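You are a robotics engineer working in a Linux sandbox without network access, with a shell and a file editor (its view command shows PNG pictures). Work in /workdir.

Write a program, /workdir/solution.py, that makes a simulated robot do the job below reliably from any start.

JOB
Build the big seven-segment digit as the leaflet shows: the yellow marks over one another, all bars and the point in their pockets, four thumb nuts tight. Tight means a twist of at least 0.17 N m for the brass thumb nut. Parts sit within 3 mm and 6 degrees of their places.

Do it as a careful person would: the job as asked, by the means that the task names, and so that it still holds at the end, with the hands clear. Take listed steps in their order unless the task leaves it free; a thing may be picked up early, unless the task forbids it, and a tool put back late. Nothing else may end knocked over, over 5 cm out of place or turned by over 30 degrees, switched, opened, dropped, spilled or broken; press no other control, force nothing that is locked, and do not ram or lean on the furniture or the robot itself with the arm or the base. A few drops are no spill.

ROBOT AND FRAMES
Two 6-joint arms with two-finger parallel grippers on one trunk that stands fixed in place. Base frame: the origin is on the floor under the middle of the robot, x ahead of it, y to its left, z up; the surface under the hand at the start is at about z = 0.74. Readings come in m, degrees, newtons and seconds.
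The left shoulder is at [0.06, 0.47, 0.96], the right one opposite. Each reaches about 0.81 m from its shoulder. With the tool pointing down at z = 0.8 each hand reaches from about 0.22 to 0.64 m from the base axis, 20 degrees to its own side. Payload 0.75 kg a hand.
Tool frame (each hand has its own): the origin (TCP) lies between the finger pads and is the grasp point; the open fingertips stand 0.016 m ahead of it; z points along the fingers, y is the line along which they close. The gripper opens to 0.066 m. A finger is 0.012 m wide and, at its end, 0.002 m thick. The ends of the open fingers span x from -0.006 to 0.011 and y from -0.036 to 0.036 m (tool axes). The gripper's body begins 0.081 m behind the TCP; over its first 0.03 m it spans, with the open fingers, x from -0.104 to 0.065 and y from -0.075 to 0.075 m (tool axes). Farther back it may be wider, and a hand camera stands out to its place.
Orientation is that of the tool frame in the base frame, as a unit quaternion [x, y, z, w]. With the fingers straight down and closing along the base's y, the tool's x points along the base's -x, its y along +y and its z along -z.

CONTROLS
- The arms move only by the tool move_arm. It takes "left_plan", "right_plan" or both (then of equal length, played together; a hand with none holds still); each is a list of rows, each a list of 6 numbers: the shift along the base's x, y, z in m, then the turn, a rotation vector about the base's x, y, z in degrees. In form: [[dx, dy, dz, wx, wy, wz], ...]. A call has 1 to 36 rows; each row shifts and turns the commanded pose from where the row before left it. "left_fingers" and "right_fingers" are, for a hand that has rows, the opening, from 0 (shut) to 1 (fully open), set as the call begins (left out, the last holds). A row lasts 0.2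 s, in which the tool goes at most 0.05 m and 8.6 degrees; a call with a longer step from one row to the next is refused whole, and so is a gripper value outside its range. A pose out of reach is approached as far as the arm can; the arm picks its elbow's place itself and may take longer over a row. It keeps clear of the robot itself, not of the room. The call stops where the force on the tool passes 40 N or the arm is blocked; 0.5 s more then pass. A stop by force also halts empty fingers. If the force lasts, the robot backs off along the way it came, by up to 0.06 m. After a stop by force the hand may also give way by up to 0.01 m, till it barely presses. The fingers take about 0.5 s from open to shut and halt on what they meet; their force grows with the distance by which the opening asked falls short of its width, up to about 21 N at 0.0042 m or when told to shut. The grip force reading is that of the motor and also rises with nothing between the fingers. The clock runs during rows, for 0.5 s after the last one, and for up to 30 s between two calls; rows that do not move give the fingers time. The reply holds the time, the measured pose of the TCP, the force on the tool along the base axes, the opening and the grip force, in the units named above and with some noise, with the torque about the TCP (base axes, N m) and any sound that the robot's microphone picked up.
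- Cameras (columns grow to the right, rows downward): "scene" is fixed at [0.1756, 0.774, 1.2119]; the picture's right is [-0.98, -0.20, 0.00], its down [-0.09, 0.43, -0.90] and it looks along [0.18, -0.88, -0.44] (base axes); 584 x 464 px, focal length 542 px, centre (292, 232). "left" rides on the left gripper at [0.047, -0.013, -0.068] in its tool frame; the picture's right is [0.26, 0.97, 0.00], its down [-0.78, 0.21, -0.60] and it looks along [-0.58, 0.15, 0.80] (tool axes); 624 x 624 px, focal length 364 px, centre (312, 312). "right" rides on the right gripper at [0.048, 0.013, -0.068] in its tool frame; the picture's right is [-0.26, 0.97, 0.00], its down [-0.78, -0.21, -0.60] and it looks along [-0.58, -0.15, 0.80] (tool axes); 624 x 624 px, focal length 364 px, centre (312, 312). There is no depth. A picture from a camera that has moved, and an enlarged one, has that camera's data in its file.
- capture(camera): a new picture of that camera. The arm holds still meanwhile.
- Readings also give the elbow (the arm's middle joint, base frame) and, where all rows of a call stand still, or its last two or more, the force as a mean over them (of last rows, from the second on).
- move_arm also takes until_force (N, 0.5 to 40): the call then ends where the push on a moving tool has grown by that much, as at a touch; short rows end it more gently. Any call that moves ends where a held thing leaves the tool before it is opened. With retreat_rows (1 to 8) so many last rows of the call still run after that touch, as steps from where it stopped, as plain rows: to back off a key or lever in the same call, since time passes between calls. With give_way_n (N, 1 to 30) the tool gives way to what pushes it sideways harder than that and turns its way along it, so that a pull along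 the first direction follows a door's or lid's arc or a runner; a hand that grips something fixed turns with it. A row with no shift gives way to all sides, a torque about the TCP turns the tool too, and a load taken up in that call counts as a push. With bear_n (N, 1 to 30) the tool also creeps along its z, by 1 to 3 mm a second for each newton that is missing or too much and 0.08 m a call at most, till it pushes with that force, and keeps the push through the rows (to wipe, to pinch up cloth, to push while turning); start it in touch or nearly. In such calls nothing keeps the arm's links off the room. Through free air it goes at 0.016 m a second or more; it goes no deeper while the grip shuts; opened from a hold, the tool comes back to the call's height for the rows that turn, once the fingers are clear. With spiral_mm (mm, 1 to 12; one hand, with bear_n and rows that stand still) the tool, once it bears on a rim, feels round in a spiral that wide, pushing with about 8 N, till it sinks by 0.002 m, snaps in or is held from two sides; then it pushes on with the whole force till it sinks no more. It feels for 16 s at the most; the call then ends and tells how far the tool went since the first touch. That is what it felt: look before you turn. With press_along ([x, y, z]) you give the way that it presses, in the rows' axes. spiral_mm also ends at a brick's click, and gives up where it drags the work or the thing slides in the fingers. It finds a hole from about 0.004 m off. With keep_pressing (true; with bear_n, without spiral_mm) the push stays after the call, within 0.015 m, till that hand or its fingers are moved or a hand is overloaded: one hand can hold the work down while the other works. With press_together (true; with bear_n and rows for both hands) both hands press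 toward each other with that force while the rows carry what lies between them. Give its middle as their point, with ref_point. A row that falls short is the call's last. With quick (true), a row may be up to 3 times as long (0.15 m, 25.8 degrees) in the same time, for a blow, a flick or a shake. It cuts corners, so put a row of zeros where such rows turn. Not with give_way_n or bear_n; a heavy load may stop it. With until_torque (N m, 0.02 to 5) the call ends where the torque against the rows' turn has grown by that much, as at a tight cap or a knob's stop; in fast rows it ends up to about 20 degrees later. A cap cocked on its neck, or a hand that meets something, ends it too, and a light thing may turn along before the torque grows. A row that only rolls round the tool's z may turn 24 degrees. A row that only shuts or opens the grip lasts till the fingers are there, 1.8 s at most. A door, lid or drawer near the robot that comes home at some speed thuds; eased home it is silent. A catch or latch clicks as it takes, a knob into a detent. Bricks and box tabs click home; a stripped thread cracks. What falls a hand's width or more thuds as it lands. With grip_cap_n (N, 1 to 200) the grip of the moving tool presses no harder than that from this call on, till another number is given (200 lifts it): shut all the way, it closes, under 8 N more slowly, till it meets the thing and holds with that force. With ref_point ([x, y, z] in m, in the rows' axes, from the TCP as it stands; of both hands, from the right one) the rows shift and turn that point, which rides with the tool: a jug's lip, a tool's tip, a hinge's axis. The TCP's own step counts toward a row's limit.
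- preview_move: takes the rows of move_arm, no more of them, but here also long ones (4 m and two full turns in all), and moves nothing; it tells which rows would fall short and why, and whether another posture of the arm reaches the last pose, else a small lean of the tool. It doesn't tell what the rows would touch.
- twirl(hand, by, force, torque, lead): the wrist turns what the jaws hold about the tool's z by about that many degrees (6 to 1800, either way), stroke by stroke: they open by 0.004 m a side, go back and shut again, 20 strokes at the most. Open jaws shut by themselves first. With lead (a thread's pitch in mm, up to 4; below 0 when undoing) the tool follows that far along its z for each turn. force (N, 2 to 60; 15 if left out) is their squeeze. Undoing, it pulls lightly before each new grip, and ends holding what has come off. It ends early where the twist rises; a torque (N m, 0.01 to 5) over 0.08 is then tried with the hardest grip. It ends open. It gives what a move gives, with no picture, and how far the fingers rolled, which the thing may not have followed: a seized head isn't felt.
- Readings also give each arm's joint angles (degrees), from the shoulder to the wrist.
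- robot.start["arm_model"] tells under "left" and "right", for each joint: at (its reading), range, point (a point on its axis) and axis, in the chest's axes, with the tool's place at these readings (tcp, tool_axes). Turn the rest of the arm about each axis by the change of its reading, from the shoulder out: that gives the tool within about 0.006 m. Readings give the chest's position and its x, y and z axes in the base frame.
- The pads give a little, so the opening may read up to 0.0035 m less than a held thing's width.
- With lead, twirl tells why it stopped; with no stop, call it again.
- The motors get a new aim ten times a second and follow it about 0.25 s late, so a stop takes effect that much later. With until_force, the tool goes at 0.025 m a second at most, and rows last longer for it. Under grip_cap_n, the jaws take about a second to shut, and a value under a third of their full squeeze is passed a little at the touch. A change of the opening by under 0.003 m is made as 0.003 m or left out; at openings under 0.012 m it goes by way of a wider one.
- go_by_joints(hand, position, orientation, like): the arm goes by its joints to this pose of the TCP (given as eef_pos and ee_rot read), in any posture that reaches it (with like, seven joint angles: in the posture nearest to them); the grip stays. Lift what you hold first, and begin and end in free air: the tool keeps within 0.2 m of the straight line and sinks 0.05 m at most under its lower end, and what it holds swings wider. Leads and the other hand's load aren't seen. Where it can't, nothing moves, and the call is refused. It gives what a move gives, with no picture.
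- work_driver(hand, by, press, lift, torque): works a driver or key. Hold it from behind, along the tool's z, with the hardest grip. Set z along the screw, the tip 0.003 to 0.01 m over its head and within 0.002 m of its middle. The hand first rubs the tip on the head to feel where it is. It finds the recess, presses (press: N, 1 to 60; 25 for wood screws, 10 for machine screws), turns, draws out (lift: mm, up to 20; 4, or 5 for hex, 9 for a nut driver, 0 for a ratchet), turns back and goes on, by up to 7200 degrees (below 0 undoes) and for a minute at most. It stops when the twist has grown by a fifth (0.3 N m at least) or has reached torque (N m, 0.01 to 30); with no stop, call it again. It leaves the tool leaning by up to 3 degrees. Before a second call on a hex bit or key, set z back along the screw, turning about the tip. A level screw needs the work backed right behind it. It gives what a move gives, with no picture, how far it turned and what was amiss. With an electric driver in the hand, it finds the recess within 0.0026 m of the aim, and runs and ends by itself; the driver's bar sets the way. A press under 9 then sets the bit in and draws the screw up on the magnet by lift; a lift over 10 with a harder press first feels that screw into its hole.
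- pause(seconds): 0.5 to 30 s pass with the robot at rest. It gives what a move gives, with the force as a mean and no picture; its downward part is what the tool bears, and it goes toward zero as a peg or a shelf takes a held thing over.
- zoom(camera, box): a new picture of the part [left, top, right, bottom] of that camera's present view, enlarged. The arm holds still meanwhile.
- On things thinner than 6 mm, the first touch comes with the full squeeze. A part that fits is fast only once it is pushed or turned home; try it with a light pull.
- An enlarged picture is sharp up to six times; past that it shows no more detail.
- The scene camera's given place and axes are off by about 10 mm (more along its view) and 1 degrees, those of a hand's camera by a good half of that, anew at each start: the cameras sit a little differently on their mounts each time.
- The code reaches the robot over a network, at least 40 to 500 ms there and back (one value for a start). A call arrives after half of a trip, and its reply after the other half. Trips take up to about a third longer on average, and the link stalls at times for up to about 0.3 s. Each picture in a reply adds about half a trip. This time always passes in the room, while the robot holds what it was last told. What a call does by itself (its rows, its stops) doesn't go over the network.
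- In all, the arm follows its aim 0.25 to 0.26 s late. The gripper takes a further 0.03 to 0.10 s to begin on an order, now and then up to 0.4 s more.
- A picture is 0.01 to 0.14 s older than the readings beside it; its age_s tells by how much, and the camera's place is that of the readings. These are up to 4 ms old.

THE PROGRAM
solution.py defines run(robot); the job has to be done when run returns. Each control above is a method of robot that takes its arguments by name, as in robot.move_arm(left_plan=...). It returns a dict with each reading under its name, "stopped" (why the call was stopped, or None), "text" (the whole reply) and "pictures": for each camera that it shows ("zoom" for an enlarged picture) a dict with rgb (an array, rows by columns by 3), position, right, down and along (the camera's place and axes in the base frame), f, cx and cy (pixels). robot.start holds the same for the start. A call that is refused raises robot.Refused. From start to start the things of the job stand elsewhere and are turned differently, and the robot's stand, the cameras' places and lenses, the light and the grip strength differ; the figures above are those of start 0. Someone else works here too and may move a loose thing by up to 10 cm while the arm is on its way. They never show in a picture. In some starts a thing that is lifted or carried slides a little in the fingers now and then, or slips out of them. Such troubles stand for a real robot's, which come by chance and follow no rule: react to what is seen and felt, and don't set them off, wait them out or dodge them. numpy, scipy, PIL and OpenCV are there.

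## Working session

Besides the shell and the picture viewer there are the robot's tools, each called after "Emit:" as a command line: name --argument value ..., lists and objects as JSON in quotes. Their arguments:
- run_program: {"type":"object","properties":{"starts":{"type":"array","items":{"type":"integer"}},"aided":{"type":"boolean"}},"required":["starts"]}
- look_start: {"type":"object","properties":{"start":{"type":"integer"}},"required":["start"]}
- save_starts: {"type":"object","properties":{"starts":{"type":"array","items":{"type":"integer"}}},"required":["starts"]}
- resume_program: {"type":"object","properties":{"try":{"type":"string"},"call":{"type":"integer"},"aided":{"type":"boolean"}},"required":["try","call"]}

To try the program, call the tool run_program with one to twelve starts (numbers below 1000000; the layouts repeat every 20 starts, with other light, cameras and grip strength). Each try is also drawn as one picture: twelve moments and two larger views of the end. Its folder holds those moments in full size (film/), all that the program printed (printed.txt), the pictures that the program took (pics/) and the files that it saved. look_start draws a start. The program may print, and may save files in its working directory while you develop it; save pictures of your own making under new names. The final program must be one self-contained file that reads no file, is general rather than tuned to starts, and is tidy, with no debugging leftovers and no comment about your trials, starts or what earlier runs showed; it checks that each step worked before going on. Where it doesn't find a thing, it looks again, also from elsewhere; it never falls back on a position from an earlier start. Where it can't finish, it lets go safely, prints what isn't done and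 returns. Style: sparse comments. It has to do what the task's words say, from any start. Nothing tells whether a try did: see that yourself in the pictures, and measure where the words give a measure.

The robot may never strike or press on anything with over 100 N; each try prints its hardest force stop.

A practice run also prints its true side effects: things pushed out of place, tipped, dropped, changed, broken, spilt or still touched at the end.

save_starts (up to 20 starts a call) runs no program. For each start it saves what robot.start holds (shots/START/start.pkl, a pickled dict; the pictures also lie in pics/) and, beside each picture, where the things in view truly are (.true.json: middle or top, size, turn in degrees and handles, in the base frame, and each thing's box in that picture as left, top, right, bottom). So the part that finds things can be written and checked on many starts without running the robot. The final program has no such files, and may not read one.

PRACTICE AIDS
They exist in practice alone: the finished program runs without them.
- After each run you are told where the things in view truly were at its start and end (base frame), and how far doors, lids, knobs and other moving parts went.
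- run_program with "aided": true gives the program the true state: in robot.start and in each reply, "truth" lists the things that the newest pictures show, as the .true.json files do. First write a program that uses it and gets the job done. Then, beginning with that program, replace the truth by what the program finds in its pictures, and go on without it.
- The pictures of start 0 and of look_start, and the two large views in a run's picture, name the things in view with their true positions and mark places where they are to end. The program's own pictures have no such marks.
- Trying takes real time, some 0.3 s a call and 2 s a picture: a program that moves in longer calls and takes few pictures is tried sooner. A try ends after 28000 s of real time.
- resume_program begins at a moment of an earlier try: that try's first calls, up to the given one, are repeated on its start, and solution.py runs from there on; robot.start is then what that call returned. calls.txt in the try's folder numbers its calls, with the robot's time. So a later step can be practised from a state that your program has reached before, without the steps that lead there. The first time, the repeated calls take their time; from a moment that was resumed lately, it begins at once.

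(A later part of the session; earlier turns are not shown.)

```bash
cd /workdir && cat src/j_plan.py src/l_carry.py
```

```text
HOVER = 0.05
PINCH_POINT = EZ * 9 * MM
AROUND = range(0, 360, 30)
# Per shape: the point between the pads, the headings along which they close, the width, and a surcharge.
GRIPS = {
    SPACER: [((0, 0, 10), AROUND, 15, 0)],
    NUT: [((0, 0, 9.5), AROUND, 24.1, 0)],
    POINT: [((0, 0, 16.5), AROUND, 14, 0), ((0, 0, 9), AROUND, 14, 5), ((0, 0, 2), AROUND, 10, 8)],
    BAR: [((0, 0, 16.5), (90, 270), 14, 0), ((9, 0, 16.5), (90, 270), 14, 1), ((-9, 0, 16.5), (90, 270), 14, 1),
          ((0, 0, 16), (0, 180), 52, 5)],
    BOARD: [((CHIP_X, 0, 9), (0, 180), 14, 0), ((CHIP_X, 0, 9), (90, 270), 26, 5)],
    REFLECTOR: [((0, 0, 5.5), (0, 180), 22, 0)],
}


@functools.lru_cache(None)
def grasps(shape):
    """All tool poses on a shape, in its frame, with their widths and surcharges."""
    rows = [(frame(np.array(point) * MM, pointing(heading - 90, pitch)) @ frame(EZ * 2.5 * MM - FINGERTIP), width * MM, extra)
            for point, headings, width, extra in GRIPS[shape] for heading in headings for pitch in np.arange(-180, 180, 7.5)]
    return tuple(np.array(column) for column in zip(*rows))


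def strain(hand, poses, rise=HOVER):
    """How awkward these tool poses are for a hand; infinite where it cannot come down to them."""
    cost = np.full(poses.shape[:-2], np.inf)
    steep = poses[..., 2, 2] < -0.59
    q, above = hand.solve(poses[steep]), hand.solve(moved(poses[steep], EZ * rise))
    edge = np.degrees(np.minimum(np.minimum(q, above) - LOWEST, HIGHEST - np.maximum(q, above)))
    tilt = np.degrees(np.arccos(np.clip(-poses[steep][:, 2, 2], -1, 1)))
    total = (tilt / 32) ** 2 + (np.clip(1 - edge / (10, 10, 26, 20, 12, 15), 0, 1) ** 2).sum(1) * 3
    cost[steep] = np.where(edge.min(1) > 3, total, np.inf)
    return cost


class Plan:
    def __init__(self, cost, hand, grasp, width, goal):
        self.cost, self.hand, self.grasp, self.width, self.goal, self.final = cost, hand, grasp, width, goal, False


class Crowding:
    """Tells how hemmed in the hand is at a pose, opened from a width; infinite where it would touch something."""

    def __init__(self, world, thing, carried):
        self.gauge = functools.lru_cache(None)(lambda opening: world.gauge(Outline(opening), thing if carried else None))
        self.others, self.blocked, self.known = Body(world.solids(thing)), world.blocked, {}

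    def measure(self, pose, opening):
        above, tips = moved(pose, EZ * 2.5 * MM), np.concatenate([hull[:4] for hull in finger_hulls(opening)[:2]])
        room = self.gauge(opening)(above) if self.others.distance(apply(above, tips)) > 0.5 * MM else 0
        failed = sum(norm(gap(pose, other) * np.repeat([1, 0.02], 3)) < 0.008 for other in self.blocked)
        return ramp(room, 5 * MM, 2.5 * MM) + 20 * ramp(room, 2.5 * MM, 0) + 12 * failed if room > 0.5 * MM else np.inf

    def __call__(self, pose, width):
        key = (pose.round(4) + 0.0).tobytes(), width
            self.known[key] = self.measure(pose, min(width + 0.011, FULL_OPENING))


def plan_carry(hands, world, thing, goals, surcharges, rise, whim):
    """The easiest way for one hand to take a thing to one of the goals without touching anything else, or None.

    A whim above zero shuffles the options, so that a way that has failed is not tried over and over.
    """
    poses, widths, extras = grasps(thing.shape)
    holders = [hand for hand in hands if hand.held is thing]
    if holders:
        hands, poses, widths, extras = holders, inv(holders[0].grip)[None], [holders[0].width + MM], 0
    chance, options = np.random.default_rng(whim), []
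    surcharges = surcharges + min(whim, 4) * chance.random(len(goals))
    for number, hand in enumerate(hands):
        pick = (np.zeros(1) if holders else strain(hand, thing.pose @ poses)) + extras + min(whim, 4) * chance.random(len(poses))
        usable = np.flatnonzero(np.isfinite(pick))
        total = pick[usable] + strain(hand, goals[:, None] @ poses[usable], rise) + surcharges[:, None]
        goal, grasp = np.nonzero(np.isfinite(total))
        options.append(np.c_[total[goal, grasp], np.full(len(goal), number), usable[grasp], goal])
    options = np.concatenate(options)
    at_start, at_goal, best = Crowding(world, thing, False), Crowding(world, thing, True), None
    for cost, *indices in options[np.argsort(options[:, 0])[:30000]]:
        if (best and cost >= best.cost) or len(at_start.known) + len(at_goal.known) > 900:
            break
        number, grasp, goal = map(int, indices)
        cost += 0 if holders else at_start(thing.pose @ poses[grasp], widths[grasp])
        cost += at_goal(goals[goal] @ poses[grasp], widths[grasp]) if np.isfinite(cost) else 0
        if cost < (best.cost if best else np.inf):
            best = Plan(cost, hands[number], poses[grasp], widths[grasp], goals[goal])
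    return best


def effort(hands, world, thing, starts, goals, surcharges, rise):
    """For each start, the least strain of carrying a thing on to a goal; a bar's first two goals are in its pocket."""
    poses, widths, extras = grasps(thing.shape)
    least, tools, crowding = np.full(len(starts), np.inf), goals[:, None] @ poses, Crowding(world, thing, True)
    for hand in hands:
        costs = strain(hand, tools, rise) + surcharges[:, None]
        for goal, grasp in np.argwhere(np.isfinite(costs[:2])) if thing.shape is BAR else ():
            costs[goal, grasp] += crowding(tools[goal, grasp], widths[grasp])
        place = costs.min(0) + extras
        usable = np.isfinite(place)
        if usable.any():
            least = np.minimum(least, (strain(hand, starts[:, None] @ poses[usable]) + place[usable]).min(1))
    return least


def turned(pose, yaws):
    return np.array([pose @ frame(rotation=turn(EZ, yaw)) for yaw in yaws])


def variants(shape, pose):
    """The poses in which a shape looks the same as in this one."""
    if shape in PLATES:
        return pose[None]
    poses = turned(pose, (0, 180) if shape is BAR else range(0, 360, 15))
    return np.r_[poses, poses @ frame(EZ * shape.height, turn(EY, 180))] if shape is SPACER else poses


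def plate_places(world, plate):
    """Where a plate can be put down: around its place in the kit, with a surcharge for going off it."""
    side, cloud = 1 if plate.shape is BOARD else -1, world.cloud(plate)
    places, surcharges = [], []
    for x, y, yaw in itertools.product((0, -13, -26, 13), (0, -13, -24), (0, -7, 7)):
        place = world.base @ frame(np.array([x, (155 + y) * side, 8 * (side > 0)]) * MM, turn(EZ, yaw))
        hindrance = (np.abs(apply(inv(place), cloud))[:, :2] < PLATE_HALF + 4 * MM).all(1).any()
        places += list(turned(place, (0, 180)))
        surcharges += [math.hypot(x, y, 2 * yaw) / 25 + 80 * hindrance] * 2
    return np.array(places), np.array(surcharges)


def free_spots(world, thing):
    """Level, free spots on the tray or on a plate that lies firmly, and their surcharges."""
    grid = [(x, y) for x in (-108, -40, 0, 40, 108) for y in (*range(92, 360, 40), *range(-92, -300, -40))]
    spots = [(spot, 0) for spot in apply(world.base, raised(np.array(grid), 0))]
    for plate in world.all(BASE, BOARD):
        if tilt_of(plate.pose) < 1.5 and (plate.seat is None or world.topmost.shape is BASE):
            tops = apply(plate.pose, raised(np.array([(28, 0), (0, 42), (0, -42), (-50, 42), (-50, -42)]), plate.shape.top / MM))
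            spots += [(spot, 0.5 if plate.shape is BOARD else 4) for spot in tops]
    others = np.r_[world.cloud(thing), apply(world.base, RAILS)]
    footprint = raised(circle(0, 0, thing.shape.radius / MM + 3, 12), 0)
    return [(spot, extra + 6 * world.failures_near(spot, 0.03) + norm(spot - thing.middle)) for spot, extra in spots
            if np.abs(world.floor(spot + footprint) - spot[2]).max() < 2 * MM
            and np.linalg.norm((others[others[:, 2] > spot[2] + 0.003] - spot)[:, :2], axis=1).min() > thing.shape.radius + 0.01]


def part_places(world, thing, grip):
    """Where a small part can be put down: upright and, if need be, on its side and on its head."""
    shape, spots = thing.shape, free_spots(world, thing)
    tilt = tilt_of(thing.pose) if grip is None else angle(grip[:3, 2], -EZ)
    level = np.cross(thing.pose[2, :3], EZ) if grip is None else grip[1, :3]
    roll = 0 if shape is BAR else max(AROUND, key=lambda yaw: level @ turn(EZ, yaw)[:, 0])
    stages = [[np.eye(3), turn(EX, 180)] if shape is SPACER else [np.eye(3)],
              [turn(EX, side) @ turn(EZ, -roll) for side in (90, -90)], [turn(EX, 180)]]
    for rotations in stages[:1 + (tilt > 25) + (tilt > 120 and shape is not SPACER)] if spots else ():
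        places = [resting(shape, turn(EZ, yaw) @ rotation, spot, spot[2])
                  for spot, _ in spots for rotation in rotations for yaw in AROUND]
        yield np.array(places), np.repeat([extra for _, extra in spots], len(places) // len(spots))


def plan_relay(hands, world, thing, goal, rise, whim):
    """A way to a place where the thing can be gripped anew, and from which its goal is easier to reach."""
    goals, grip = variants(thing.shape, goal), next((hand.grip for hand in hands if hand.held is thing), None)
    places, costs, extras, worth = np.zeros((0, 4, 4)), [], [], np.zeros(len(goals))
    for stage, surcharges in [plate_places(world, thing)] if thing.shape in PLATES else part_places(world, thing, grip):
        aims = goals, worth
        onward = 2.5 + surcharges + np.minimum(effort(hands, world, thing, stage, *aims, rise), 100)
        best = np.argsort(onward)[:96]
        goals, worth = np.r_[goals, stage[best]], np.r_[worth, onward[best]]
        places, costs, extras = np.r_[places, stage], np.r_[costs, onward], np.r_[extras, 2.5 + surcharges]
    checked = []
    while len(places) and len(checked) < 10:
        plan = plan_carry(hands, world, thing, places, costs, HOVER, whim)
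        if not plan:
            break
        there, later = Thing(thing.shape, plan.goal), World()
        later.things = [there] + [other for other in world.things if other is not thing]
        onward = plan_carry(hands, later, there, *aims, rise, 0)
        unlike = np.abs(places - plan.goal)
        chosen = unlike.sum((1, 2)).argmin()
        hitch = max(extras[chosen] + (onward.cost if onward else 90) - costs[chosen], 0)
        plan.cost += hitch
        checked.append(plan)
        if hitch < 1:
            break
        turned_alike = unlike[:, :3, :3].max((1, 2)) < (0.1 if thing.shape in PLATES else 0.6)
        costs[turned_alike & (unlike[:, :3, 3].max(1) < 0.008)] += hitch
    return min(checked, key=lambda plan: plan.cost, default=None)


def plan_next(hands, world, thing, goal, rise, whim):
    """The next leg of a thing's way to its goal, or None; `final` tells whether it ends there."""
    goals = variants(thing.shape, goal)
    direct = plan_carry(hands, world, thing, goals, np.zeros(len(goals)), rise, whim)
    if direct:
        direct.final = True
    relay = None if direct and direct.cost < 3.5 else plan_relay(hands, world, thing, goal, rise, whim)
    if relay:
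        relay.cost += 3 * max(world.set_downs - 1, 0)
    return min((plan for plan in (direct, relay) if plan and plan.cost < 80), key=lambda plan: plan.cost, default=None)


def turning_poses(centre, pitch, yaws):
    """Tool poses that pinch a point and swing around the vertical through it."""
    return np.array([frame(centre, pointing(yaw, pitch)) @ frame(-PINCH_POINT) for yaw in yaws])


class Strokes:
    """A hand's clockwise sweep around a nut, from the first to the last heading; short strokes end around the finish."""

    def __init__(self, hand, pitch, first, last, finish):
        self.hand, self.pitch, self.first, self.last, self.finish = hand, pitch, first, last, finish
        self.play = np.array([PLAY, PLAY])
        lowest = max(min(finish - 15, first - 60), last)
        self.endings = np.linspace(lowest, min(lowest + 30, first - 30), 3)

    def next(self, free, firm, shifts):
        """The first and last heading of a stroke, with so many degrees to go that are sure to be free."""
        if free > 60:
            end, span = self.last, free
        elif firm or free < -150 or abs(self.pitch) > 25:
            end, span = self.endings[shifts % 3], 30
        else:
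            end, span = self.finish, 60
        return end + (min(span, self.first - end) + 0.1) // 15 * 15, end


def plan_strokes(hands, world, nut, centre, opening, whim):
    room, chance, best = world.gauge(Outline(opening), nut), np.random.default_rng(whim), (np.inf, None)
    for hand, pitch in itertools.product(hands, np.arange(-52.5, 53, 7.5)):
        x, y, _ = centre - hand.shoulder
        outward, sweep = math.degrees(math.atan2(y, x)), 150 if pitch == 0 else 60
        yaws = outward + np.arange(sweep, -sweep - 1, -7.5)
        poses = turning_poses(centre, pitch, yaws)
        strains = strain(hand, poses, 0.035)
        free = [np.isfinite(cost) and room(pose) > 2 * MM for cost, pose in zip(strains, poses)]
        for usable, run in itertools.groupby(range(len(yaws)), free.__getitem__):
            run = list(run)
            if usable and len(run) > 4:
                finish = min(yaws[run[4:]], key=lambda yaw: abs(yaw - outward + 7))
                cost = 60 / (len(run) - 1) + strains[run].mean() + abs(finish - outward) / 15 + min(whim, 3) * chance.random()
                if cost < best[0]:
                    best = cost, Strokes(hand, pitch, yaws[run[0]], yaws[run[-1]], finish)
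    return best[1]


# Per shape: the rims that it may meet, as heights over its seat, and how far apart it tries them.
RIMS = {SPACER: [(56, 0.6), (42.7, 0.25)], BOARD: [(36, 0.6), (22.7, 0.25)], REFLECTOR: [(33.6, 0.6), (20.3, 0.25)],
        BAR: [(10, 0.6)], POINT: [(10, 0.6)], NUT: [(7.5, 0.6)]}
SHAPE_LEVERS = {BAR: (0.04, 0.04, 0.03), BOARD: (0.06, 0.1, 0.1), REFLECTOR: (0.06, 0.1, 0.1)}


def hover_of(shape):
    return (RIMS[shape][0][0] + 24) * MM


class Carrier(Workplace):
    """Picks things up and puts them down."""

    def examine(self, thing):
        """Looks closely at a thing's place; gives the thing as it lies now, with the picture."""
        large = thing.shape in PLATES
        picture = self.look(thing.middle, 0.26) if large else self.look(thing.middle, 0.15, 0.06)
        if picture:
            self.observe(picture, [kin(thing.shape)])
        self.world.forget(thing)
        near = [other for other in self.world.loose(thing.shape) if large or norm(other.middle - thing.middle) < 0.015]
        if not near:
            raise Trouble('the ' + thing.shape.name + ' is not where it was')
        return near[0], picture

    def pick(self, thing, plan, earlier):
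        hand, shape = self.use(plan.hand), thing.shape
        hand.open_wide()
        hand.travel(hand.solve(moved(thing.pose @ plan.grasp, EZ * HOVER)))
        hand.synchronise()
        picture = hand.snap(thing.middle, shape.radius + 0.015)
        others = self.world.solids(thing)
        fit = Fit(shape, [picture], thing.pose, (2, 2, 1, 1, 1, 2), FINE, others)
        print(f'pick s{fit.support:.2f}', E6(gap(fit.pose, thing.pose)), end=' ')  #dbg
        if fit.support < 0.5 or norm(gap(fit.pose, thing.pose)[:3]) > 0.005:
            self.world.forget(thing)
            raise Trouble('the ' + shape.name + ' has moved')
        thing.pose = Fit(shape, [picture, earlier], thing.pose, (2, 2, 1.5, 0.5, 0.5, 2), FINE[1:], others).pose
        hand.fingers(plan.width + 0.012)
        goal = thing.pose @ plan.grasp
        hand.sink(goal, FINGERTIP, 0.0, 1.2 * MM)
        print('err', E6(hand.error(goal, FINGERTIP)), end=' ')  #dbg
        if hand.height(goal, FINGERTIP) > 3.5 * MM:
            self.world.blocked.append(goal)
            raise Trouble('the fingers met something above the ' + shape.name)
        hand.fingers(0)
        print(f'w{hand.width * 1e3:.1f}/{hand.squeeze:.0f}')  #dbg
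        if abs(hand.width + MM - plan.width) > 0.003:
            raise Trouble('the ' + shape.name + ' was missed')
        grip, pinched = inv(hand.pose) @ thing.pose, apply(plan.grasp, FINGERTIP)
        rotation = aligning(grip[:3, :3] @ plan.grasp[:3, 1], EY) @ grip[:3, :3]
        hand.held, hand.grip = thing, frame(apply(grip, pinched) * (1, 0, 1) - rotation @ pinched, rotation)
        hand.origin = hand.pose
        hand.lift(HOVER)
        if shape in PLATES:
            self.check_grip(hand)

    def check_grip(self, hand):
        """Measures how the load sits in the fingers, where it may have slid or swung; gives the picture."""
        thing = hand.held
        if hand.width < 0.006:
            raise Trouble('the ' + thing.shape.name + ' slipped out')
        picture, others = hand.snap(), self.world.solids(thing)
        tool = picture.tool

        def attempt(slide, swing):
            pivot = tool @ frame(FINGERTIP - EZ * 3 * MM)
            guess = moved(pivot @ frame(rotation=turn(EY, swing)) @ inv(pivot) @ tool @ hand.grip, -EZ * slide * MM)
            return Fit(thing.shape, [picture], guess, (1, 0.5, 1, 1, 1.2, 1), FINE, others, tool[:3, :3])
        fit = attempt(0, 0)
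        for doubtful, swings in ((0.63 if thing.shape is POINT else 0.75, (-12, -6, 0, 6, 12)), (0.6, (-40, -30, -20, 20, 30, 40))):
            if fit.support < doubtful:
                rivals = [attempt(slide, swing) for slide in (-4, 0, 3, 6) for swing in swings]
                fit = max((rival for rival in rivals if rival.support > max(fit.support + 0.15, 0.6) and rival.matches > fit.matches),
                          key=lambda rival: rival.support, default=fit)
        print(f'  grip s{fit.support:.2f} n{fit.matches:.0f}', E6(gap(inv(tool) @ fit.pose, hand.grip)), end=' ')  #dbg
        hand.grip, thing.pose = inv(tool) @ fit.pose, fit.pose
        return picture

    def aim(self, hand, seat):
        """The tool pose that puts the load on its seat, and the middle of the load's underside in the tool's frame."""
        goal, shape = self.world.base @ seat @ inv(hand.grip), hand.held.shape
        depth = -((shape.corners - shape.middle) @ seat[2, :3]).min()
        return goal, apply(hand.grip, shape.middle) - goal[2, :3] * depth

    def swung(self, hand):
        """Tells whether a plate has tipped in the fingers, as when one of its holes has not followed the others."""
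        before = hand.grip
        self.check_grip(hand)
        return norm(gap(hand.grip, before)[3:]) > np.radians(1.2)

    def thread(self, hand, seat, height, spread, attempt):
        """Takes the load past one rim; tells whether all of it is through."""
        shape = hand.held.shape
        levers = SHAPE_LEVERS.get(shape, LEVERS)
        for first in range(4 * attempt, 4 * attempt + 3):
            if not hand.pass_rim(*self.aim(hand, seat), height, spread, levers, range(first, first + 8)):
                return False
            print('|', end='')  #dbg
            if shape not in PLATES or not self.swung(hand):
                return True
            print('^', end='')  #dbg
            hand.back_off(*self.aim(hand, seat), height + 4 * MM, levers)
            self.check_grip(hand)
        return False

    def lower(self, hand, seat, rims, attempt):
        """Takes the load down to its seat, past these rims; tells whether it got there."""
        thing = hand.held
        levers, large = SHAPE_LEVERS.get(thing.shape, LEVERS), thing.shape in PLATES
        if not all(self.thread(hand, seat, height * MM, spread * MM, attempt) for height, spread in rims):
            return False
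        goal, at = self.aim(hand, seat)
        if rims:
            hand.sink(goal, at, 0.012, 3 * MM, levers, True)
        else:
            hand.sink(goal, at, 0.004, 1.2 * MM, levers)
        for _ in range(4):
            if hand.sink(goal, at, 0.0005, 3 * MM, levers, True) or hand.height(goal, at) < 3 * MM or not rims:
                break
            hand.ease(goal, at, 1.5 * MM, levers)
            print('~', end='')  #dbg
        print('in', E6(hand.error(goal, at)), end='')  #dbg
        if rims and thing.shape is SPACER:
            return hand.height(goal, at) < 0.02
        in_the_open = hand.grip
        self.check_grip(hand)
        error = hand.error(*self.aim(hand, seat))
        print('off', E6(error), end=' ')  #dbg
        down = -error[2] < 3.2 * MM and norm(error[:2]) < 3.5 * MM and norm(error[3:5]) < np.radians(1.5 if large else 9)
        if not (down or large):
            hand.grip = in_the_open  # A half hidden part is easily misjudged; it is measured again once it is lifted.
        return down

    def release(self, hand, rise):
        hand.held.pose = hand.pose @ hand.grip
        hand.fingers(hand.width + 0.012)
        hand.held = None
        hand.lift(rise)

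    def deliver(self, plan):
        """Brings the load to the plan's goal and lets go of it there."""
        hand, world, thing = plan.hand, self.world, plan.hand.held
        seat, rims = inv(world.base) @ plan.goal, RIMS[thing.shape] if plan.final else []
        hover = hover_of(thing.shape) if plan.final else 0.04
        for attempt in range(3 if plan.final else 2):
            hand.travel(hand.solve(moved(self.aim(hand, seat)[0], EZ * hover)))
            picture = self.check_grip(hand)
            if plan.final:
                self.check_base(picture)
            goal, at = self.aim(hand, seat)
            slid = gap(inv(hand.grip), plan.grasp)
            if norm(slid[:3]) > 0.005 or norm(slid[3:]) > 0.15:
                if not np.isfinite(strain(hand, goal[None])[0]) or world.gauge(Outline(hand.width + 0.012), thing)(goal) < -MM:
                    raise Trouble('the ' + thing.shape.name + ' has slid too far in the fingers')
            if self.lower(hand, seat, rims, attempt):
                thing.seat = seat if plan.final else None
                world.set_downs = 0 if plan.final else world.set_downs + 1
                self.release(hand, hover if thing.shape is SPACER else HOVER)
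                world.put_base(world.base)
                return
            print('\n  again', end='')  #dbg
            if rims and thing.shape in PLATES:
                hand.back_off(*self.aim(hand, seat), (rims[0][0] + 5) * MM, SHAPE_LEVERS[thing.shape])
            hand.lift(hover - hand.height(goal, at))
        world.failures.append(plan.goal[:3, 3])
        raise Trouble('the ' + thing.shape.name + ' does not go down')

    def put_back(self, hand):
        """Sets the load down where it was taken from or, if there is no way back, right below."""
        goal = hand.origin
        try:
            hand.travel(hand.solve(moved(goal, EZ * HOVER)))
        except Trouble:
            goal = moved(hand.pose, EZ * (goal[2, 3] - hand.pose[2, 3]))
        with contextlib.suppress(Trouble):
            hand.sink(goal, FINGERTIP, 0.0, 2 * MM)
        self.release(hand, HOVER)
```

```bash
cd /workdir && cat src/n_job.py src/z_run.py src/m_nuts.py; cat dev/rec.py dev/full.py dev/mk755.py
```

```text
class Place:
    def __init__(self, shape, x, y, z, yaw=0):
        self.shape, self.seat = shape, frame(np.array([x, y, z]) * MM, turn(EZ, yaw))


# The leaflet's steps; within a step the far places come first, while there is most room for a leaning hand.
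STEPS = [
    ('the four spacers', [Place(SPACER, x, y, 12) for x, y, _ in STUDS / MM]),
    ('the lamp board', [Place(BOARD, 0, 0, 32)]),
    ('the reflector', [Place(REFLECTOR, 0, 0, 34.4)]),
    ('the cross bars', [Place(BAR, x, y, 34.4, 90) for x, y in CROSS_BARS]),
    ('the upright bars and the point', [Place(BAR, x, y, 34.4) for x, y in UPRIGHT_BARS] + [Place(POINT, *POINT_PLACE, 34.4)]),
    ('the four tight nuts', [Place(NUT, x, y, THREAD_TOP / MM) for x, y, _ in STUDS / MM]),
]
PATIENCE = 14
MISHAPS = (Trouble, ValueError, IndexError, cv2.error)


class Inspector(Tightener):
    """Keeps track of which places are filled."""

    def occupant(self, place):
        return next((thing for thing in self.world.all(place.shape)
                     if thing.seat is not None and norm(thing.seat[:2, 3] - place.seat[:2, 3]) < 0.008), None)

    def done(self, place):
        thing = self.occupant(place)
        return thing is not None and (thing.shape is not NUT or thing.tight)

    def missing(self, shape):
        return sum(place.shape is shape and not self.occupant(place) for _, places in STEPS for place in places)

    def things_at(self, place):
        spot = apply(self.world.base, place.seat[:3, 3])
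        reach = np.inf if place.shape in PLATES else 0.012
        return [thing for thing in self.world.all(place.shape) if norm((thing.middle - spot)[:2]) < reach]

    def seat_shown(self, place, picture):
        """The seat on which a picture shows a part in this place, or None, and how well the part's edges were found."""
        shape, world = place.shape, self.world
        seats = [seat for drop in (0, 3, 6) for seat in turned(moved(place.seat, -EZ * drop * MM), (0, 10, 20))]
        spread, others = (0.8, 0.8, 2.5, 2, 2, 8 if shape is NUT else 1), world.solids(*self.things_at(place))
        fit = max((Fit(shape, [picture], world.base @ seat, spread, FINE, others, glow=1 if shape.paint == RED else 0.1)
                   for seat in (seats if shape is NUT else seats[:1])), key=lambda fit: fit.support)
        off = gap(inv(world.base) @ fit.pose, place.seat)
        print(f'sits s{fit.support:.2f} n{fit.matches:.0f}', E6(off), end=' ')  #dbg
        seen = fit.support > 0.57 and fit.matches > 15 and norm(off[:2]) < 3 * MM
        tilt, height = (2, 3.2 * MM) if shape in PLATES else (7, 4.5 * MM if shape.paint == RED else np.inf)
        level = tilt_of(fit.pose) < tilt and abs(off[2]) < height
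        return moved(place.seat, EZ * off[2] * (shape is NUT)) if seen and level else None, fit

    def trace_base(self, place, picture):
        """A plate that lies level at its seat's height is on the studs, and so shows where the base beneath it is."""
        pose = self.plate_in(picture, place.shape)
        if pose is not None:
            off = gap(inv(self.world.base) @ pose, place.seat)
            print('trace', E6(off), end=' ')  #dbg
            if norm(off[:2]) < 0.03 and abs(off[2]) < 2.5 * MM and tilt_of(pose) < 1.5 and abs(off[5]) < np.radians(12):
                self.world.put_base(levelled(pose @ inv(place.seat), TRAY))

    def audit(self, place, picture=None):
        """Finds out whether a place is filled, from this picture or from close by, and notes it."""
        world, large = self.world, place.shape in PLATES
        seat, fit = self.seat_shown(place, picture) if picture else (None, None)
        middle, eye = apply(world.base @ place.seat, place.shape.middle), None
        for _ in range(2):
            picture = seat is None and self.look(middle, 0.26 if large else 0.16, unlike=eye)
            if picture:
                if large:
                    self.trace_base(place, picture)
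                else:
                    self.check_base(picture)
                (seat, fit), eye = self.seat_shown(place, picture), picture.eye
                if 0 < fit.support < 0.35 and fit.matches > 30 * fit.support:
                    break
        thing = self.occupant(place)
        if seat is None:
            world.forget(thing)
        elif thing is None:
            world.forget(*self.things_at(place))
            thing = Thing(place.shape, world.base @ seat)
            thing.seat = seat
            thing.turned = turning_done(thing)
            world.things.append(thing)
        return seat is not None

    def review(self, places):
        """Looks over these places once more; any that turns out empty is open again."""
        picture = self.look(self.world.topmost.middle, 0.22)
        if picture:
            self.check_base(picture)
        for place in places:
            self.audit(place, picture)


class Builder(Inspector):
    """Works through the leaflet, and takes a new look whenever something has gone wrong."""

    def __init__(self, robot):
        super().__init__(robot)
        self.setbacks, self.busy_at = 0, None

    def plan(self, thing, place, planner=plan_next):
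        return planner(self.hands, self.world, thing, self.world.base @ place.seat, hover_of(thing.shape) + 0.008, self.setbacks)

    def choose(self, place):
        """The loose part that is easiest to bring to a place."""
        world, best = self.world, (np.inf, None)

        def remoteness(thing):
            return norm(thing.middle - apply(world.base, place.seat[:3, 3])) + 0.3 * world.failures_near(thing.middle, 0.015)
        for thing in sorted(world.loose(place.shape), key=remoteness):
            plan = self.plan(thing, place)
            best = min(best, (plan.cost + 10 * remoteness(thing) if plan else np.inf, thing), key=lambda entry: entry[0])
            if plan and plan.cost < 3.5:
                break
        if not best[1] and not world.loose(place.shape):
            raise Trouble('no ' + place.shape.name + ' is to be found')
        return best[1] or min(world.loose(place.shape), key=remoteness)

    def fetch(self, place):
        """Picks up a part for this place; gives the plan for it."""
        world = self.world
        if not world.loose(place.shape):
            self.search(place.shape, world.base[:3, 3] if self.busy_at is None else self.busy_at, 1, 44)
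        thing = self.choose(place)
        self.busy_at = thing.middle
        thing, picture = self.examine(thing)
        hides_base = place.shape in PLATES and norm((thing.middle - world.base[:3, 3])[:2]) < 0.07
        plan = (hides_base and self.plan(thing, place, plan_relay)) or self.plan(thing, place)
        if not plan:
            world.forget(thing)
            raise Trouble('the ' + place.shape.name + ' cannot be brought to its place')
        print(f'\n{place.shape.name}', (place.seat[:2, 3] * 1e3).round().tolist(), f'c{len(LOG) + BASECALL[0]}', plan.hand.side, 'final' if plan.final else 'relay', f'{plan.cost:.1f} tilt {tilt_of(thing.pose):.0f} {180 - tilt_of(thing.pose @ plan.grasp):.0f},{180 - tilt_of(plan.goal @ plan.grasp):.0f}', end=' ')  #dbg
        if plan.final and place.shape in PLATES:
            hand = self.use(plan.hand)
            hand.open_wide()
            hand.travel(hand.solve(moved(plan.goal @ plan.grasp, EZ * hover_of(place.shape))))
            if not self.check_base(hand.snap()):
                self.relocate_base()
            plan.goal = world.base @ place.seat
        self.pick(thing, plan, picture)
        return plan

    def put_aside(self, hand, place):
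        plan = self.setbacks % 3 and self.plan(hand.held, place, plan_relay)
        if plan:
            self.deliver(plan)
        else:
            self.put_back(hand)

    def advance(self, place):
        """One leg of the work on a place."""
        holders = [hand for hand in self.hands if hand.held]
        if holders:
            self.put_aside(holders[0], place)
            self.relocate_base()
        elif self.occupant(place):
            self.tighten(self.occupant(place), self.setbacks)
        else:
            plan = self.fetch(place)
            self.deliver(plan)
            if plan.final and not self.audit(place, plan.hand.snap()):
                self.busy_at = plan.goal[:3, 3]
                raise Trouble('the ' + place.shape.name + ' does not sit in its place')

    def withdraw(self, hand):
        """Gets a hand out of whatever it was doing, straight upward."""
        if hand.held and hand.width < 0.006:
            self.world.forget(hand.held)
            hand.held, self.busy_at = None, hand.pose[:3, 3] * (1, 1, 0) + EZ * TRAY
        with contextlib.suppress(Trouble):
            if hand.shut and not hand.held and hand.width > 0.006:
                hand.fingers(hand.width + 0.012)
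        with contextlib.suppress(Trouble):
            hand.lift(TRAY + 0.11 - apply(hand.pose, FINGERTIP)[2])
        hand.synchronise()

    def recover(self, place):
        for hand in self.hands:
            self.withdraw(hand)
        if place and not any(hand.held for hand in self.hands):
            if self.relocate_base() or place.shape in PLATES:
                self.audit(place)
            if self.busy_at is not None and not self.occupant(place):
                self.world.failures.append(self.busy_at)
                self.search(place.shape, self.busy_at, self.missing(place.shape), 5)

    def persist(self, action, place=None):
        """Does one thing; tells whether it went well, and if not, gets ready for another try."""
        try:
            action()
            return True
        except MISHAPS as trouble:
            print('\nTROUBLE', str(trouble)[:90], f'c{len(LOG) + BASECALL[0]}', '' if isinstance(trouble, Trouble) else __import__('traceback').format_exc()[-700:])  #dbg
            self.setbacks += 1
            if self.setbacks > PATIENCE:
                raise Trouble(str(trouble)) from trouble
            with contextlib.suppress(*MISHAPS):
                self.recover(place)
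            return False

    def fill(self, places):
        for _ in range(12 * len(places) + PATIENCE):
            waiting = [place for place in places if not self.done(place)]
            if not waiting:
                return
            place = waiting[self.setbacks // 4 % len(waiting)]
            if self.persist(lambda: self.advance(place), place) and self.done(place):
                self.setbacks = 0
        raise Trouble('the work does not get on')

    def build(self):
        while not self.persist(self.prepare):
            pass
        for _, places in STEPS:
            checkpoint(self, f'step{[p for _, p in STEPS].index(places)}')  #dbg
            self.fill(places)
        on_top = [place for _, places in STEPS[3:] for place in places]
        for _ in range(3):
            print('\nreview', f'c{len(LOG) + BASECALL[0]}')  #dbg
            if self.persist(lambda: self.review(on_top), on_top[0]) and all(map(self.done, on_top)):
                return
            self.fill(on_top)

    def finish(self):
        """Leaves both hands empty and clear of the work."""
        for hand in self.hands:
            with contextlib.suppress(*MISHAPS):
                self.withdraw(hand)
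                if hand.held:
                    self.put_back(hand)
            with contextlib.suppress(*MISHAPS):
                hand.park()


def run(robot):
    job = Builder(robot)
    try:
        job.build()
    except Trouble as trouble:
        print('Stopped:', trouble)
    finally:
        job.finish()
    left = [name for name, places in STEPS if not all(map(job.done, places))]
    print('Not done: ' + ', '.join(left) if left else 'The digit is built and its four nuts are tight.')


NUT_SEAT, THREAD_TOP, THREAD_PITCH = 0.0545, 0.0605, 0.001
SURELY_FREE, SNUG, AMPLE, UTMOST = np.array([5.3, 6.1, 6.9, 9]) * 360
PINCH, STROKE_OPENING = 0.008, 0.04
FIRM_TWIST, FIRM_STROKES, CLOSING_STROKES = 0.2, 3, 2


def turning_done(nut):
    """The most that a nut at this height can have been turned, in degrees."""
    return max(THREAD_TOP + 1.3 * MM - nut.seat[2, 3], 0) / THREAD_PITCH * 360


def turning_left(nut):
    """About how far a nut at this height has still to be turned, in degrees."""
    return (nut.seat[2, 3] - NUT_SEAT) / THREAD_PITCH * 360


class Tightener(Carrier):
    """Screws nuts down, stroke by stroke; a leaning hand swings around the stud."""

    def sight_nut(self, nut, picture):
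        """Measures a nut's height on its stud and follows the tray if that has crept; tells how well the nut was seen."""
        others = self.world.solids(nut)
        fit = max((Fit(NUT, [picture], guess, (1, 1, 1, 0.3, 0.3, 8), FINE, others) for guess in turned(nut.pose, (0, 10, 20))),
                  key=lambda fit: fit.support)
        print(f'nut s{fit.support:.2f}', (gap(fit.pose, nut.pose)[:3] * 1e3).round(1), f'z{(fit.pose[2, 3] - TRAY) * 1e3:.1f}', end=' ')  #dbg
        if fit.support > 0.5:
            shift = gap(fit.pose, nut.pose)[:3]
            nut.seat = moved(nut.seat, shift * EZ)
            self.world.put_base(moved(self.world.base, shift * (1, 1, 0)))
            if turning_left(nut) < 360:
                nut.enough = min(nut.enough, max(nut.turned + turning_left(nut) + 400, AMPLE))
        return fit.support

    def swing(self, strokes, nut, start, end, opening=None):
        """Swings the hand around the nut from one heading to another; gives the joint positions on the way."""
        yaws = np.linspace(start, end, 2 + int(abs(end - start) / (6.1 if strokes.pitch else 7.1)))
        way = strokes.hand.solve(turning_poses(apply(nut.pose, EZ * PINCH), strokes.pitch, yaws))
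        strokes.hand.through(way[1:], 3, strokes.play, opening)
        return way

    def swing_back(self, strokes, nut, start, end):
        """Swings with open fingers, and learns from it how far the arm's joints stay behind."""
        way = self.swing(strokes, nut, start, end, STROKE_OPENING)
        for joint, (step, short) in enumerate(zip(way[-1, :3] - way[-2, :3], way[-1] - strokes.hand.q)):
            if abs(step) > np.radians(0.15):
                entry = int(step > 0), joint
                strokes.play[entry] = np.clip(strokes.play[entry] + 0.6 * short * np.sign(step), 0, np.radians(2))

    def stroke(self, strokes, nut, start, end):
        """Grips and turns; tells whether the nut held against it, by its twist or by forcing the hand aside."""
        hand, centre = strokes.hand, apply(nut.pose, EZ * PINCH)
        print(E6(hand.error(turning_poses(centre, strokes.pitch, [start])[0], PINCH_POINT)), end=' ')  #dbg
        hand.settle(turning_poses(centre, strokes.pitch, [start])[0], PINCH_POINT, 2.5 * MM)
        hand.fingers(0)
        if abs(hand.width - 0.023) > 0.003:
            raise Trouble('the nut was missed')
        before = apply(hand.pose, PINCH_POINT)
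        nut.turned += start - end
        nut.seat[2, 3] = max(nut.seat[2, 3] - (start - end) / 360 * THREAD_PITCH, min(nut.seat[2, 3], NUT_SEAT))
        self.world.put_base(self.world.base)
        self.swing(strokes, nut, start, end)
        twist = hand.torque[2] + np.cross(hand.pose[:3, 3] - centre, hand.force)[2]
        aside = norm((apply(hand.pose, PINCH_POINT) - before)[:2])
        nut.twist = max(nut.twist, twist)
        print(f'tw {twist:.2f} as {aside * 1e3:.1f} w{hand.width * 1e3:.1f}', E6(hand.error(turning_poses(centre, strokes.pitch, [end])[0], PINCH_POINT)), hand.force, np.degrees(strokes.play[[1, 0], [1, 2]]), end=' ')  #dbg
        if hand.width < 0.012:
            raise Trouble('the fingers slipped off the nut')
        return twist > FIRM_TWIST or aside > 3.5 * MM

    def run_down(self, strokes, nut):
        """Turns till the nut holds against several strokes or, where that is not felt, well past the thread's end.

        How much twist the pads pass on depends on where they meet the nut's flats, so the last strokes are staggered.
        """
        firm, held, shifts, yaw, sighted, best_seen = 0, False, 0, strokes.finish, nut.turned, 0
        truthshot(strokes.hand, nut, 'before')  #dbg
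        while nut.closing < CLOSING_STROKES:
            down = nut.closing > 0 or nut.turned >= (SNUG if firm >= FIRM_STROKES else min(nut.enough, UTMOST))
            free, shifts = min(SURELY_FREE - nut.turned, turning_left(nut) + 180), shifts + (down or not held)
            start, end = strokes.next(free, firm, shifts)
            print('\n  ', round(nut.turned), f'e{end - strokes.finish:.0f} c{down:d}', end=' ')  #dbg
            self.swing_back(strokes, nut, yaw, start)
            if nut.turned > 2100: truthshot(strokes.hand, nut, 'mid')  #dbg
            if nut.turned - sighted >= (200 if free > 60 else 120) or firm:
                seen, sighted = self.sight_nut(nut, strokes.hand.snap()), nut.turned
                best_seen = max(best_seen, seen)
                if seen < 0.68 * best_seen:
                    raise Trouble('the nut has moved with the tray')
            nut.closing += down
            held = self.stroke(strokes, nut, start, end) and free <= 60
            firm, yaw = max(firm + (1 if held else -1), 0), end
        print('firm', firm)  #dbg

    def tighten(self, nut, whim):
        low = apply(self.world.base, np.r_[nut.seat[:2, 3], NUT_SEAT + PINCH])
        strokes = plan_strokes(self.hands, self.world, nut, low, STROKE_OPENING, whim)
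        if not strokes:
            raise Trouble('no hand can turn the nut')
        hand = self.use(strokes.hand)
        print('\nstrokes', hand.side, strokes.pitch, round(strokes.first - strokes.last), round(strokes.finish - strokes.last), f'c{len(LOG) + BASECALL[0]}', (self.world.base[:2, 3] * 1e3).round(1), round(yaw_of(self.world.base), 1))  #dbg
        hand.fingers(STROKE_OPENING)
        hand.travel(hand.solve(turning_poses(low + EZ * 0.035, strokes.pitch, [strokes.finish])[0]))
        hand.synchronise()
        picture = hand.snap()
        self.check_base(picture)
        if self.sight_nut(nut, picture) < 0.5:
            raise Trouble('the nut is not on its stud')
        hand.sink(turning_poses(apply(nut.pose, EZ * PINCH), strokes.pitch, [strokes.finish])[0], PINCH_POINT, 0.0, 1.5 * MM)
        self.run_down(strokes, nut)
        hand.fingers(STROKE_OPENING)
        truthshot(hand, nut, 'after')  #dbg
        hand.lift(0.04)
        picture = hand.snap()
        self.sight_nut(nut, picture)
        nut.tight = turning_left(nut) < 3 * 360
        if not nut.tight:
            nut.turned, nut.enough, nut.closing = turning_done(nut), np.inf, 0
            raise Trouble('the nut has not run down its thread')
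        print(f'A nut is down after {nut.turned / 360:.1f} turns of the fingers, with a twist of up to {nut.twist:.2f} N m.')
        if not self.check_base(picture):
            self.relocate_base()


import pickle, time, os
LOG=[]
CAP=[2200]
class Capped(Exception): pass
class Rec:
    def __init__(s,robot):
        s.r=robot; s.start=robot.start; s.Refused=robot.Refused
        s.add('start',{},robot.start)
    def add(s,name,kw,r):
        d={k:v for k,v in r.items() if k!='pictures'}
        d['pictures']={c:{a:b for a,b in p.items() if a!='rgb'} for c,p in r['pictures'].items()}
        LOG.append((name,kw,d))
    def __getattr__(s,name):
        def f(**kw):
            if len(LOG)==CAP[0]: LOG.append(LOG[-1]); raise Capped()
            r=getattr(s.r,name)(**kw); s.add(name,kw,r); return r
        return f
    def save(s):
        pickle.dump(LOG,open('log.pkl','wb'))
def note(**k): LOG[-1][2].update(k)
np.set_printoptions(suppress=True,linewidth=200,precision=2)
def describe(world): return [(t.shape.name,t.pose.copy(),None if t.seat is None else t.seat.copy()) for t in world.things]
SHAPES={s.name:s for s in (BASE,BOARD,REFLECTOR,SPACER,NUT,BAR,POINT)}
def restore(world,things):
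    world.things=[]
    for n,p,s in things:
        t=Thing(SHAPES[n],p); t.seat=s; world.things.append(t)
HANDKEYS='offset mount nominal_mount shift q command aim bias shut width parked calibrated grip origin gains'.split()
def checkpoint(job,name):
    st=dict(things=describe(job.world),call=len(LOG)-1+BASECALL[0],hands=[{k:getattr(h,k) for k in HANDKEYS}|dict(lens={k:v for k,v in h.lens.items() if k!='rgb'},held=h.held and job.world.things.index(h.held)) for h in job.hands])
    pickle.dump(st,open(f'{name}.ck','wb')); print('checkpoint',name,'call',st['call'])
BASECALL=[0]
def resumed(cls,robot,file):
    st=pickle.load(open(file,'rb')); BASECALL[0]=st['call']
    class R: pass
    old=robot.start; s=dict(old); s['pictures']={sd:h['lens']|dict(rgb=np.zeros((624,624,3),'u1')) for sd,h in zip(('left','right'),st['hands'])}
    s.setdefault('chest position',[0,0,.96])
    for sd in ('left','right'):
        for k,v in (('_joint angles',[0,0,0,90,0,90,0]),('_eef_pos',[.3,0,1]),('_ee_rot',[0,1,0,0]),('_gripper_width',.066),('_grasp_force',0),('_force',[0,0,0]),('_torque',[0,0,0])): s.setdefault(sd+k,v)
    robot.start=s; job=cls(robot); restore(job.world,st['things'])
    for h,d in zip(job.hands,st['hands']):
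        for k in HANDKEYS: setattr(h,k,d.get(k,getattr(h,k)))
        if 'gains' not in d: h.gains=np.ones(3)
        if 'aim' not in d: h.aim=h.forward(h.command)
        h.held=None if d['held'] is None else job.world.things[d['held']]
    pickle.dump(st,open('resumed.ck','wb'))
    return job
import builtins
_OUT=open('out.txt','a') if 'Builder' in globals() and not os.path.exists('lib.py') else None
def print(*a,**k):
    if _OUT is None: return builtins.print(*a,**k)
    builtins.print(*a,**k,file=_OUT); _OUT.flush()
    if a and isinstance(a[0],str) and a[0].strip().startswith(('TROUBLE','GAVE','LEFT')): builtins.print(a[0].strip(),*a[1:])
def truthshot(hand,nut,tag):
    hand.snap(); T=LOG[-1][2].get('truth',[])
    n=[x for x in T if 'nut' in x['name'] and norm(np.array(x['centre'])-nut.middle)<.04]; r=[x['yaw'] for x in T if 'reflector' in x['name'] or 'board' in x['name'] or 'base' in x['name']]
    print('' if tag=='mid' else '\n','TRUE',tag,(nut.seat[:2,3]*1e3).round().astype(int).tolist(),[(x['yaw'],x['centre'][2]) for x in n],r[:1],round(nut.turned),round(nut.twist,2),end=' ')
def main(robot):
    job=Builder(robot)
    try: job.build()
    except (Trouble,Capped) as e: print('GAVE UP',repr(e))
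    job.finish()
    print('\nLEFT',[n for n,ps in STEPS if not all(job.done(p) for p in ps)],len(LOG),'calls')
from t_755 import *
W.put_base(pickle.load(open('/tmp/755b.pkl','rb'))[0])
for h in job.hands: h.calibrated=True
job.hands[0].parked=True
os.chdir('/workdir/dev'); checkpoint(job,'s755')
```

```bash
cd /workdir && cat src/k_sight.py && sed -n 915,928p runs/042_start755/calls.txt | cut -c1-200; cat runs/042_start755/printed.txt | head -20; ls runs/042_start755
```

```text
GROUPS = ((SPACER,), (NUT,), (BAR, POINT))
LOOKOUTS = [(-0.08, 0.32), (0.08, 0.32), (0, 0.41)]
SEARCH_GRID = [(x, y, 0) for x in (-0.08, 0.06, 0.18) for y in (-0.41, -0.28, -0.14, 0, 0.14, 0.28, 0.41)]


def kin(shape):
    return next((shapes for shapes in GROUPS if shape in shapes), (shape,))


def levelled(pose, z):
    return frame(np.r_[pose[:2, 3], z], turn(EZ, yaw_of(pose)))


class Workplace:
    """Both hands and what they know of the work."""

    def __init__(self, robot):
        self.robot, self.world = robot, World()
        self.hands = [Hand(robot, side, self.world) for side in ('left', 'right')]

    def use(self, hand):
        for other in self.hands:
            if other is not hand:
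                other.park()
        return hand

    def nearest_hands(self, point):
        return sorted(self.hands, key=lambda hand: norm(hand.shoulder - point))

    def first_views(self):
        for hand in self.hands:
            yield hand.placed(hand.lens)
        for x, y in itertools.product((0.42, 0.3, 0.52), (0, 0.12, -0.12, 0.25, -0.25)):
            hand = self.use(self.nearest_hands(np.array([x, y + MM, TRAY]))[0])
            q, oblique = hand.viewpoints(np.array([x, y, TRAY]), 0.37, orientations(range(-60, 61, 20), range(-20, 11, 10)))
            if len(q):
                hand.travel(q[np.argmax(oblique)])
                yield hand.snap()

    def find_base(self):
        for picture in self.first_views():
            fit = plates_in(picture, (BASE,), (-0.036, -0.012, 0.012, 0.036, 0.06)).get(BASE)
            if fit:
                self.world.things.append(Thing(BASE, levelled(fit.pose, TRAY)))
                self.world.things[0].seat = np.eye(4)
                return
        raise Trouble('the base is nowhere to be seen')

    def varied_views(self, hand):
        """Joint positions that show the plates, each as unlike those before as can be."""
        room, turned = self.world.gauge(hand.outline()), orientations(range(-180, 180, 30), (-30, 0, 30), (-25, 0, 25))
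        targets = apply(self.world.base, [(0, 0, 0.01), (0, 0.12 * hand.sign, 0.01)])
        views = np.array([q for target in targets for q in hand.viewpoints(target, 0.25, turned)[0]
                          if hand.pose_at(q)[2, 3] > 0.885 and room(hand.pose_at(q)) > 0.028])
        scaled = views * (1, 2, 1.5, 1.5, 1.5, 0.6)
        chosen = [np.argmin(np.abs(views[:, 3:] - (0, 1.2, 0)).sum(1))]
        while len(chosen) < 16:
            chosen.append(np.argmax(np.min([np.linalg.norm(scaled - scaled[k], axis=1) for k in chosen], axis=0)))
        return views[chosen]

    def calibrate(self, hand):
        """Learns how the arm and its camera differ from their readings, from pictures of the plates."""
        views, pictures, sightings = self.varied_views(self.use(hand)), [], []
        second = hand is not self.hands[0]
        plates = {thing.shape: thing.pose for thing in self.world.all(*PLATES) if second}
        for batch in (views[:8], views[8:12], views[12:]):
            for q in sorted(batch, key=lambda q: q[5]):
                hand.travel(q)
                pictures.append(hand.snap())
                for shape, fit in plates_in(pictures[-1], PLATES).items():
                    sightings.append(Sighting(pictures[-1], fit))
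                    plates.setdefault(shape, fit.pose)
            if BASE not in plates or len({id(sighting.q) for sighting in sightings}) < 6:
                continue
            misfit = calibrate(hand, sightings, plates, second, False)
            for reaches in (COARSE[1:], FINE):
                views_now = [hand.placed(picture.data, picture.q, picture.width) for picture in pictures]
                fits = [(picture, Fit(shape, [picture], pose, (5, 5, 5, 1.5, 1.5, 1.5), reaches))
                        for picture in views_now for shape, pose in plates.items()]
                refined = [Sighting(picture, fit) for picture, fit in fits if fit.support > 0.6 and fit.matches > 70]
                misfit = calibrate(hand, refined, plates, second, True) if len(refined) > 7 else [99]
            print('calibration', hand.side, len(misfit), np.median(misfit).round(1), np.max(misfit).round(1))  #dbg
            if np.median(misfit) < 3:
                self.world.forget(*self.world.all(*PLATES))
                self.world.things += [Thing(shape, pose) for shape, pose in plates.items()]
                self.world.all(BASE)[0].seat = np.eye(4)
                face = apply(self.world.base, raised(circle(0, 0, 35), 12))
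                hand.balance(np.median(np.concatenate([picture.colours_at(face) for picture in views_now]), axis=0), BASE_TINT)
                return
        raise Trouble('the ' + hand.side + ' camera could not be calibrated')

    def plate_in(self, picture, shape):
        """A plate's pose, found by its mark or else near where it was; None if the picture does not show it."""
        marked = list(plates_in(picture, (shape,)).values())
        for guess in marked + self.world.all(shape):
            fit = Fit(shape, [picture], guess.pose, (6, 6, 4, 2, 2, 3), COARSE[1:], self.world.solids(*self.world.all(shape)))
            if fit.support > 0.7 and fit.matches > 70:
                return fit.pose
        return None

    def observe(self, picture, groups=GROUPS):
        """Brings the list of loose things up to date with a picture."""
        world = self.world
        carried = [hand.held for hand in self.hands]
        for shapes in groups:
            if shapes[0] in PLATES:
                found = [Thing(shapes[0], pose) for pose in [self.plate_in(picture, shapes[0])] if pose is not None]
            else:
                found = [Thing(fit.shape, fit.pose) for fit in parts_in(world, picture, shapes)]
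            for old in world.loose(*shapes):
                replaced = any(new.shape in PLATES or norm(new.middle - old.middle) < 0.012 for new in found)
                if old not in carried and (replaced or in_view(picture, old, 1.6, world.solids(old))):
                    world.forget(old)
            world.things += found

    def look(self, target, distance, radius=None, hands=None, unlike=None):
        for hand in hands or self.nearest_hands(target):
            if not hand.held:
                hand.open_wide()
            picture = self.use(hand).look(target, distance, radius, unlike)
            if picture:
                return picture
        return None

    def survey(self, hand):
        for x, y in LOOKOUTS:
            picture = self.look(apply(self.world.base, (x, y * hand.sign, 0)), 0.29, hands=[hand])
            if picture:
                self.observe(picture)

    def search(self, shape, near, wanted, views):
        """Looks around a place, and ever farther from it, till so many loose things of this shape are known."""
        spots = [near] + sorted(apply(self.world.base, SEARCH_GRID), key=lambda spot: norm(spot - near))
        for spot, distance in [(spot, distance) for distance in (0.28, 0.19) for spot in spots][:views]:
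            if len(self.world.loose(shape)) >= wanted:
                return
            picture = self.look(spot, distance)
            if picture:
                self.observe(picture, [kin(shape)])

    def check_base(self, picture):
        """Measures the place of what is built so far; tells whether the picture showed enough of it."""
        world, plate = self.world, self.world.topmost
        beneath = [thing for thing in world.all(*PLATES, SPACER) if thing.seat is not None and plate.shape is not BASE]
        others = world.solids(*beneath, plate)
        guess = levelled(world.base, TRAY) @ plate.seat
        fit = Fit(plate.shape, [picture], guess, (1.5, 1.5, 0.4, 0.15, 0.15, 0.4), FINE, others)
        if 0 < fit.support < 0.7:
            wider = Fit(plate.shape, [picture], guess, (5, 5, 0.4, 0.15, 0.15, 1.5), COARSE[1:] + FINE[1:], others)
            fit = wider if wider.support > max(fit.support + 0.12, 0.7) else fit
        print(f'base s{fit.support:.2f} n{fit.matches:.0f}', E6(gap(fit.pose, plate.pose)), end=' ')  #dbg
        if fit.support > 0.6 and fit.matches > 25:
            world.put_base(fit.pose @ inv(plate.seat))
            return True
        if fit.support < 0.4 and fit.matches > 80 * fit.support > 0:
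            raise Trouble('the base has moved')
        return False

    def relocate_base(self):
        """Finds what is built so far anew; tells whether it did."""
        plate = self.world.topmost
        for distance in (0.26, 0.33, 0.2):
            picture = self.look(plate.middle, distance)
            pose = picture and self.plate_in(picture, plate.shape)
            if pose is not None:
                self.world.put_base(levelled(pose @ inv(plate.seat), TRAY))
                self.check_base(picture)
                return True
        return False

    def prepare(self):
        for hand in self.hands:
            hand.synchronise()
        if not self.world.things:
            self.find_base()
        for hand in self.hands:
            if not hand.calibrated:
                self.calibrate(hand)
                hand.calibrated = True
            self.survey(hand)
915 1558.2 s move_arm
916 1559.4 s move_arm
917 1560.5 s move_arm
918 1561.7 s move_arm
919 1562.0 s capture
920 1563.9 s move_arm
921 1566.3 s move_arm
922 1566.5 s capture
923 1568.3 s move_arm
924 1570.0 s move_arm
925 1570.3 s capture
926 1573.2 s move_arm
927 1573.6 s capture
928 1577.5 s move_arm
Stopped: the fingers met something above the point
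Not done: the upright bars and the point, the four tight nuts
calls.txt
film
film.png
pics
printed.txt
solution.py
```

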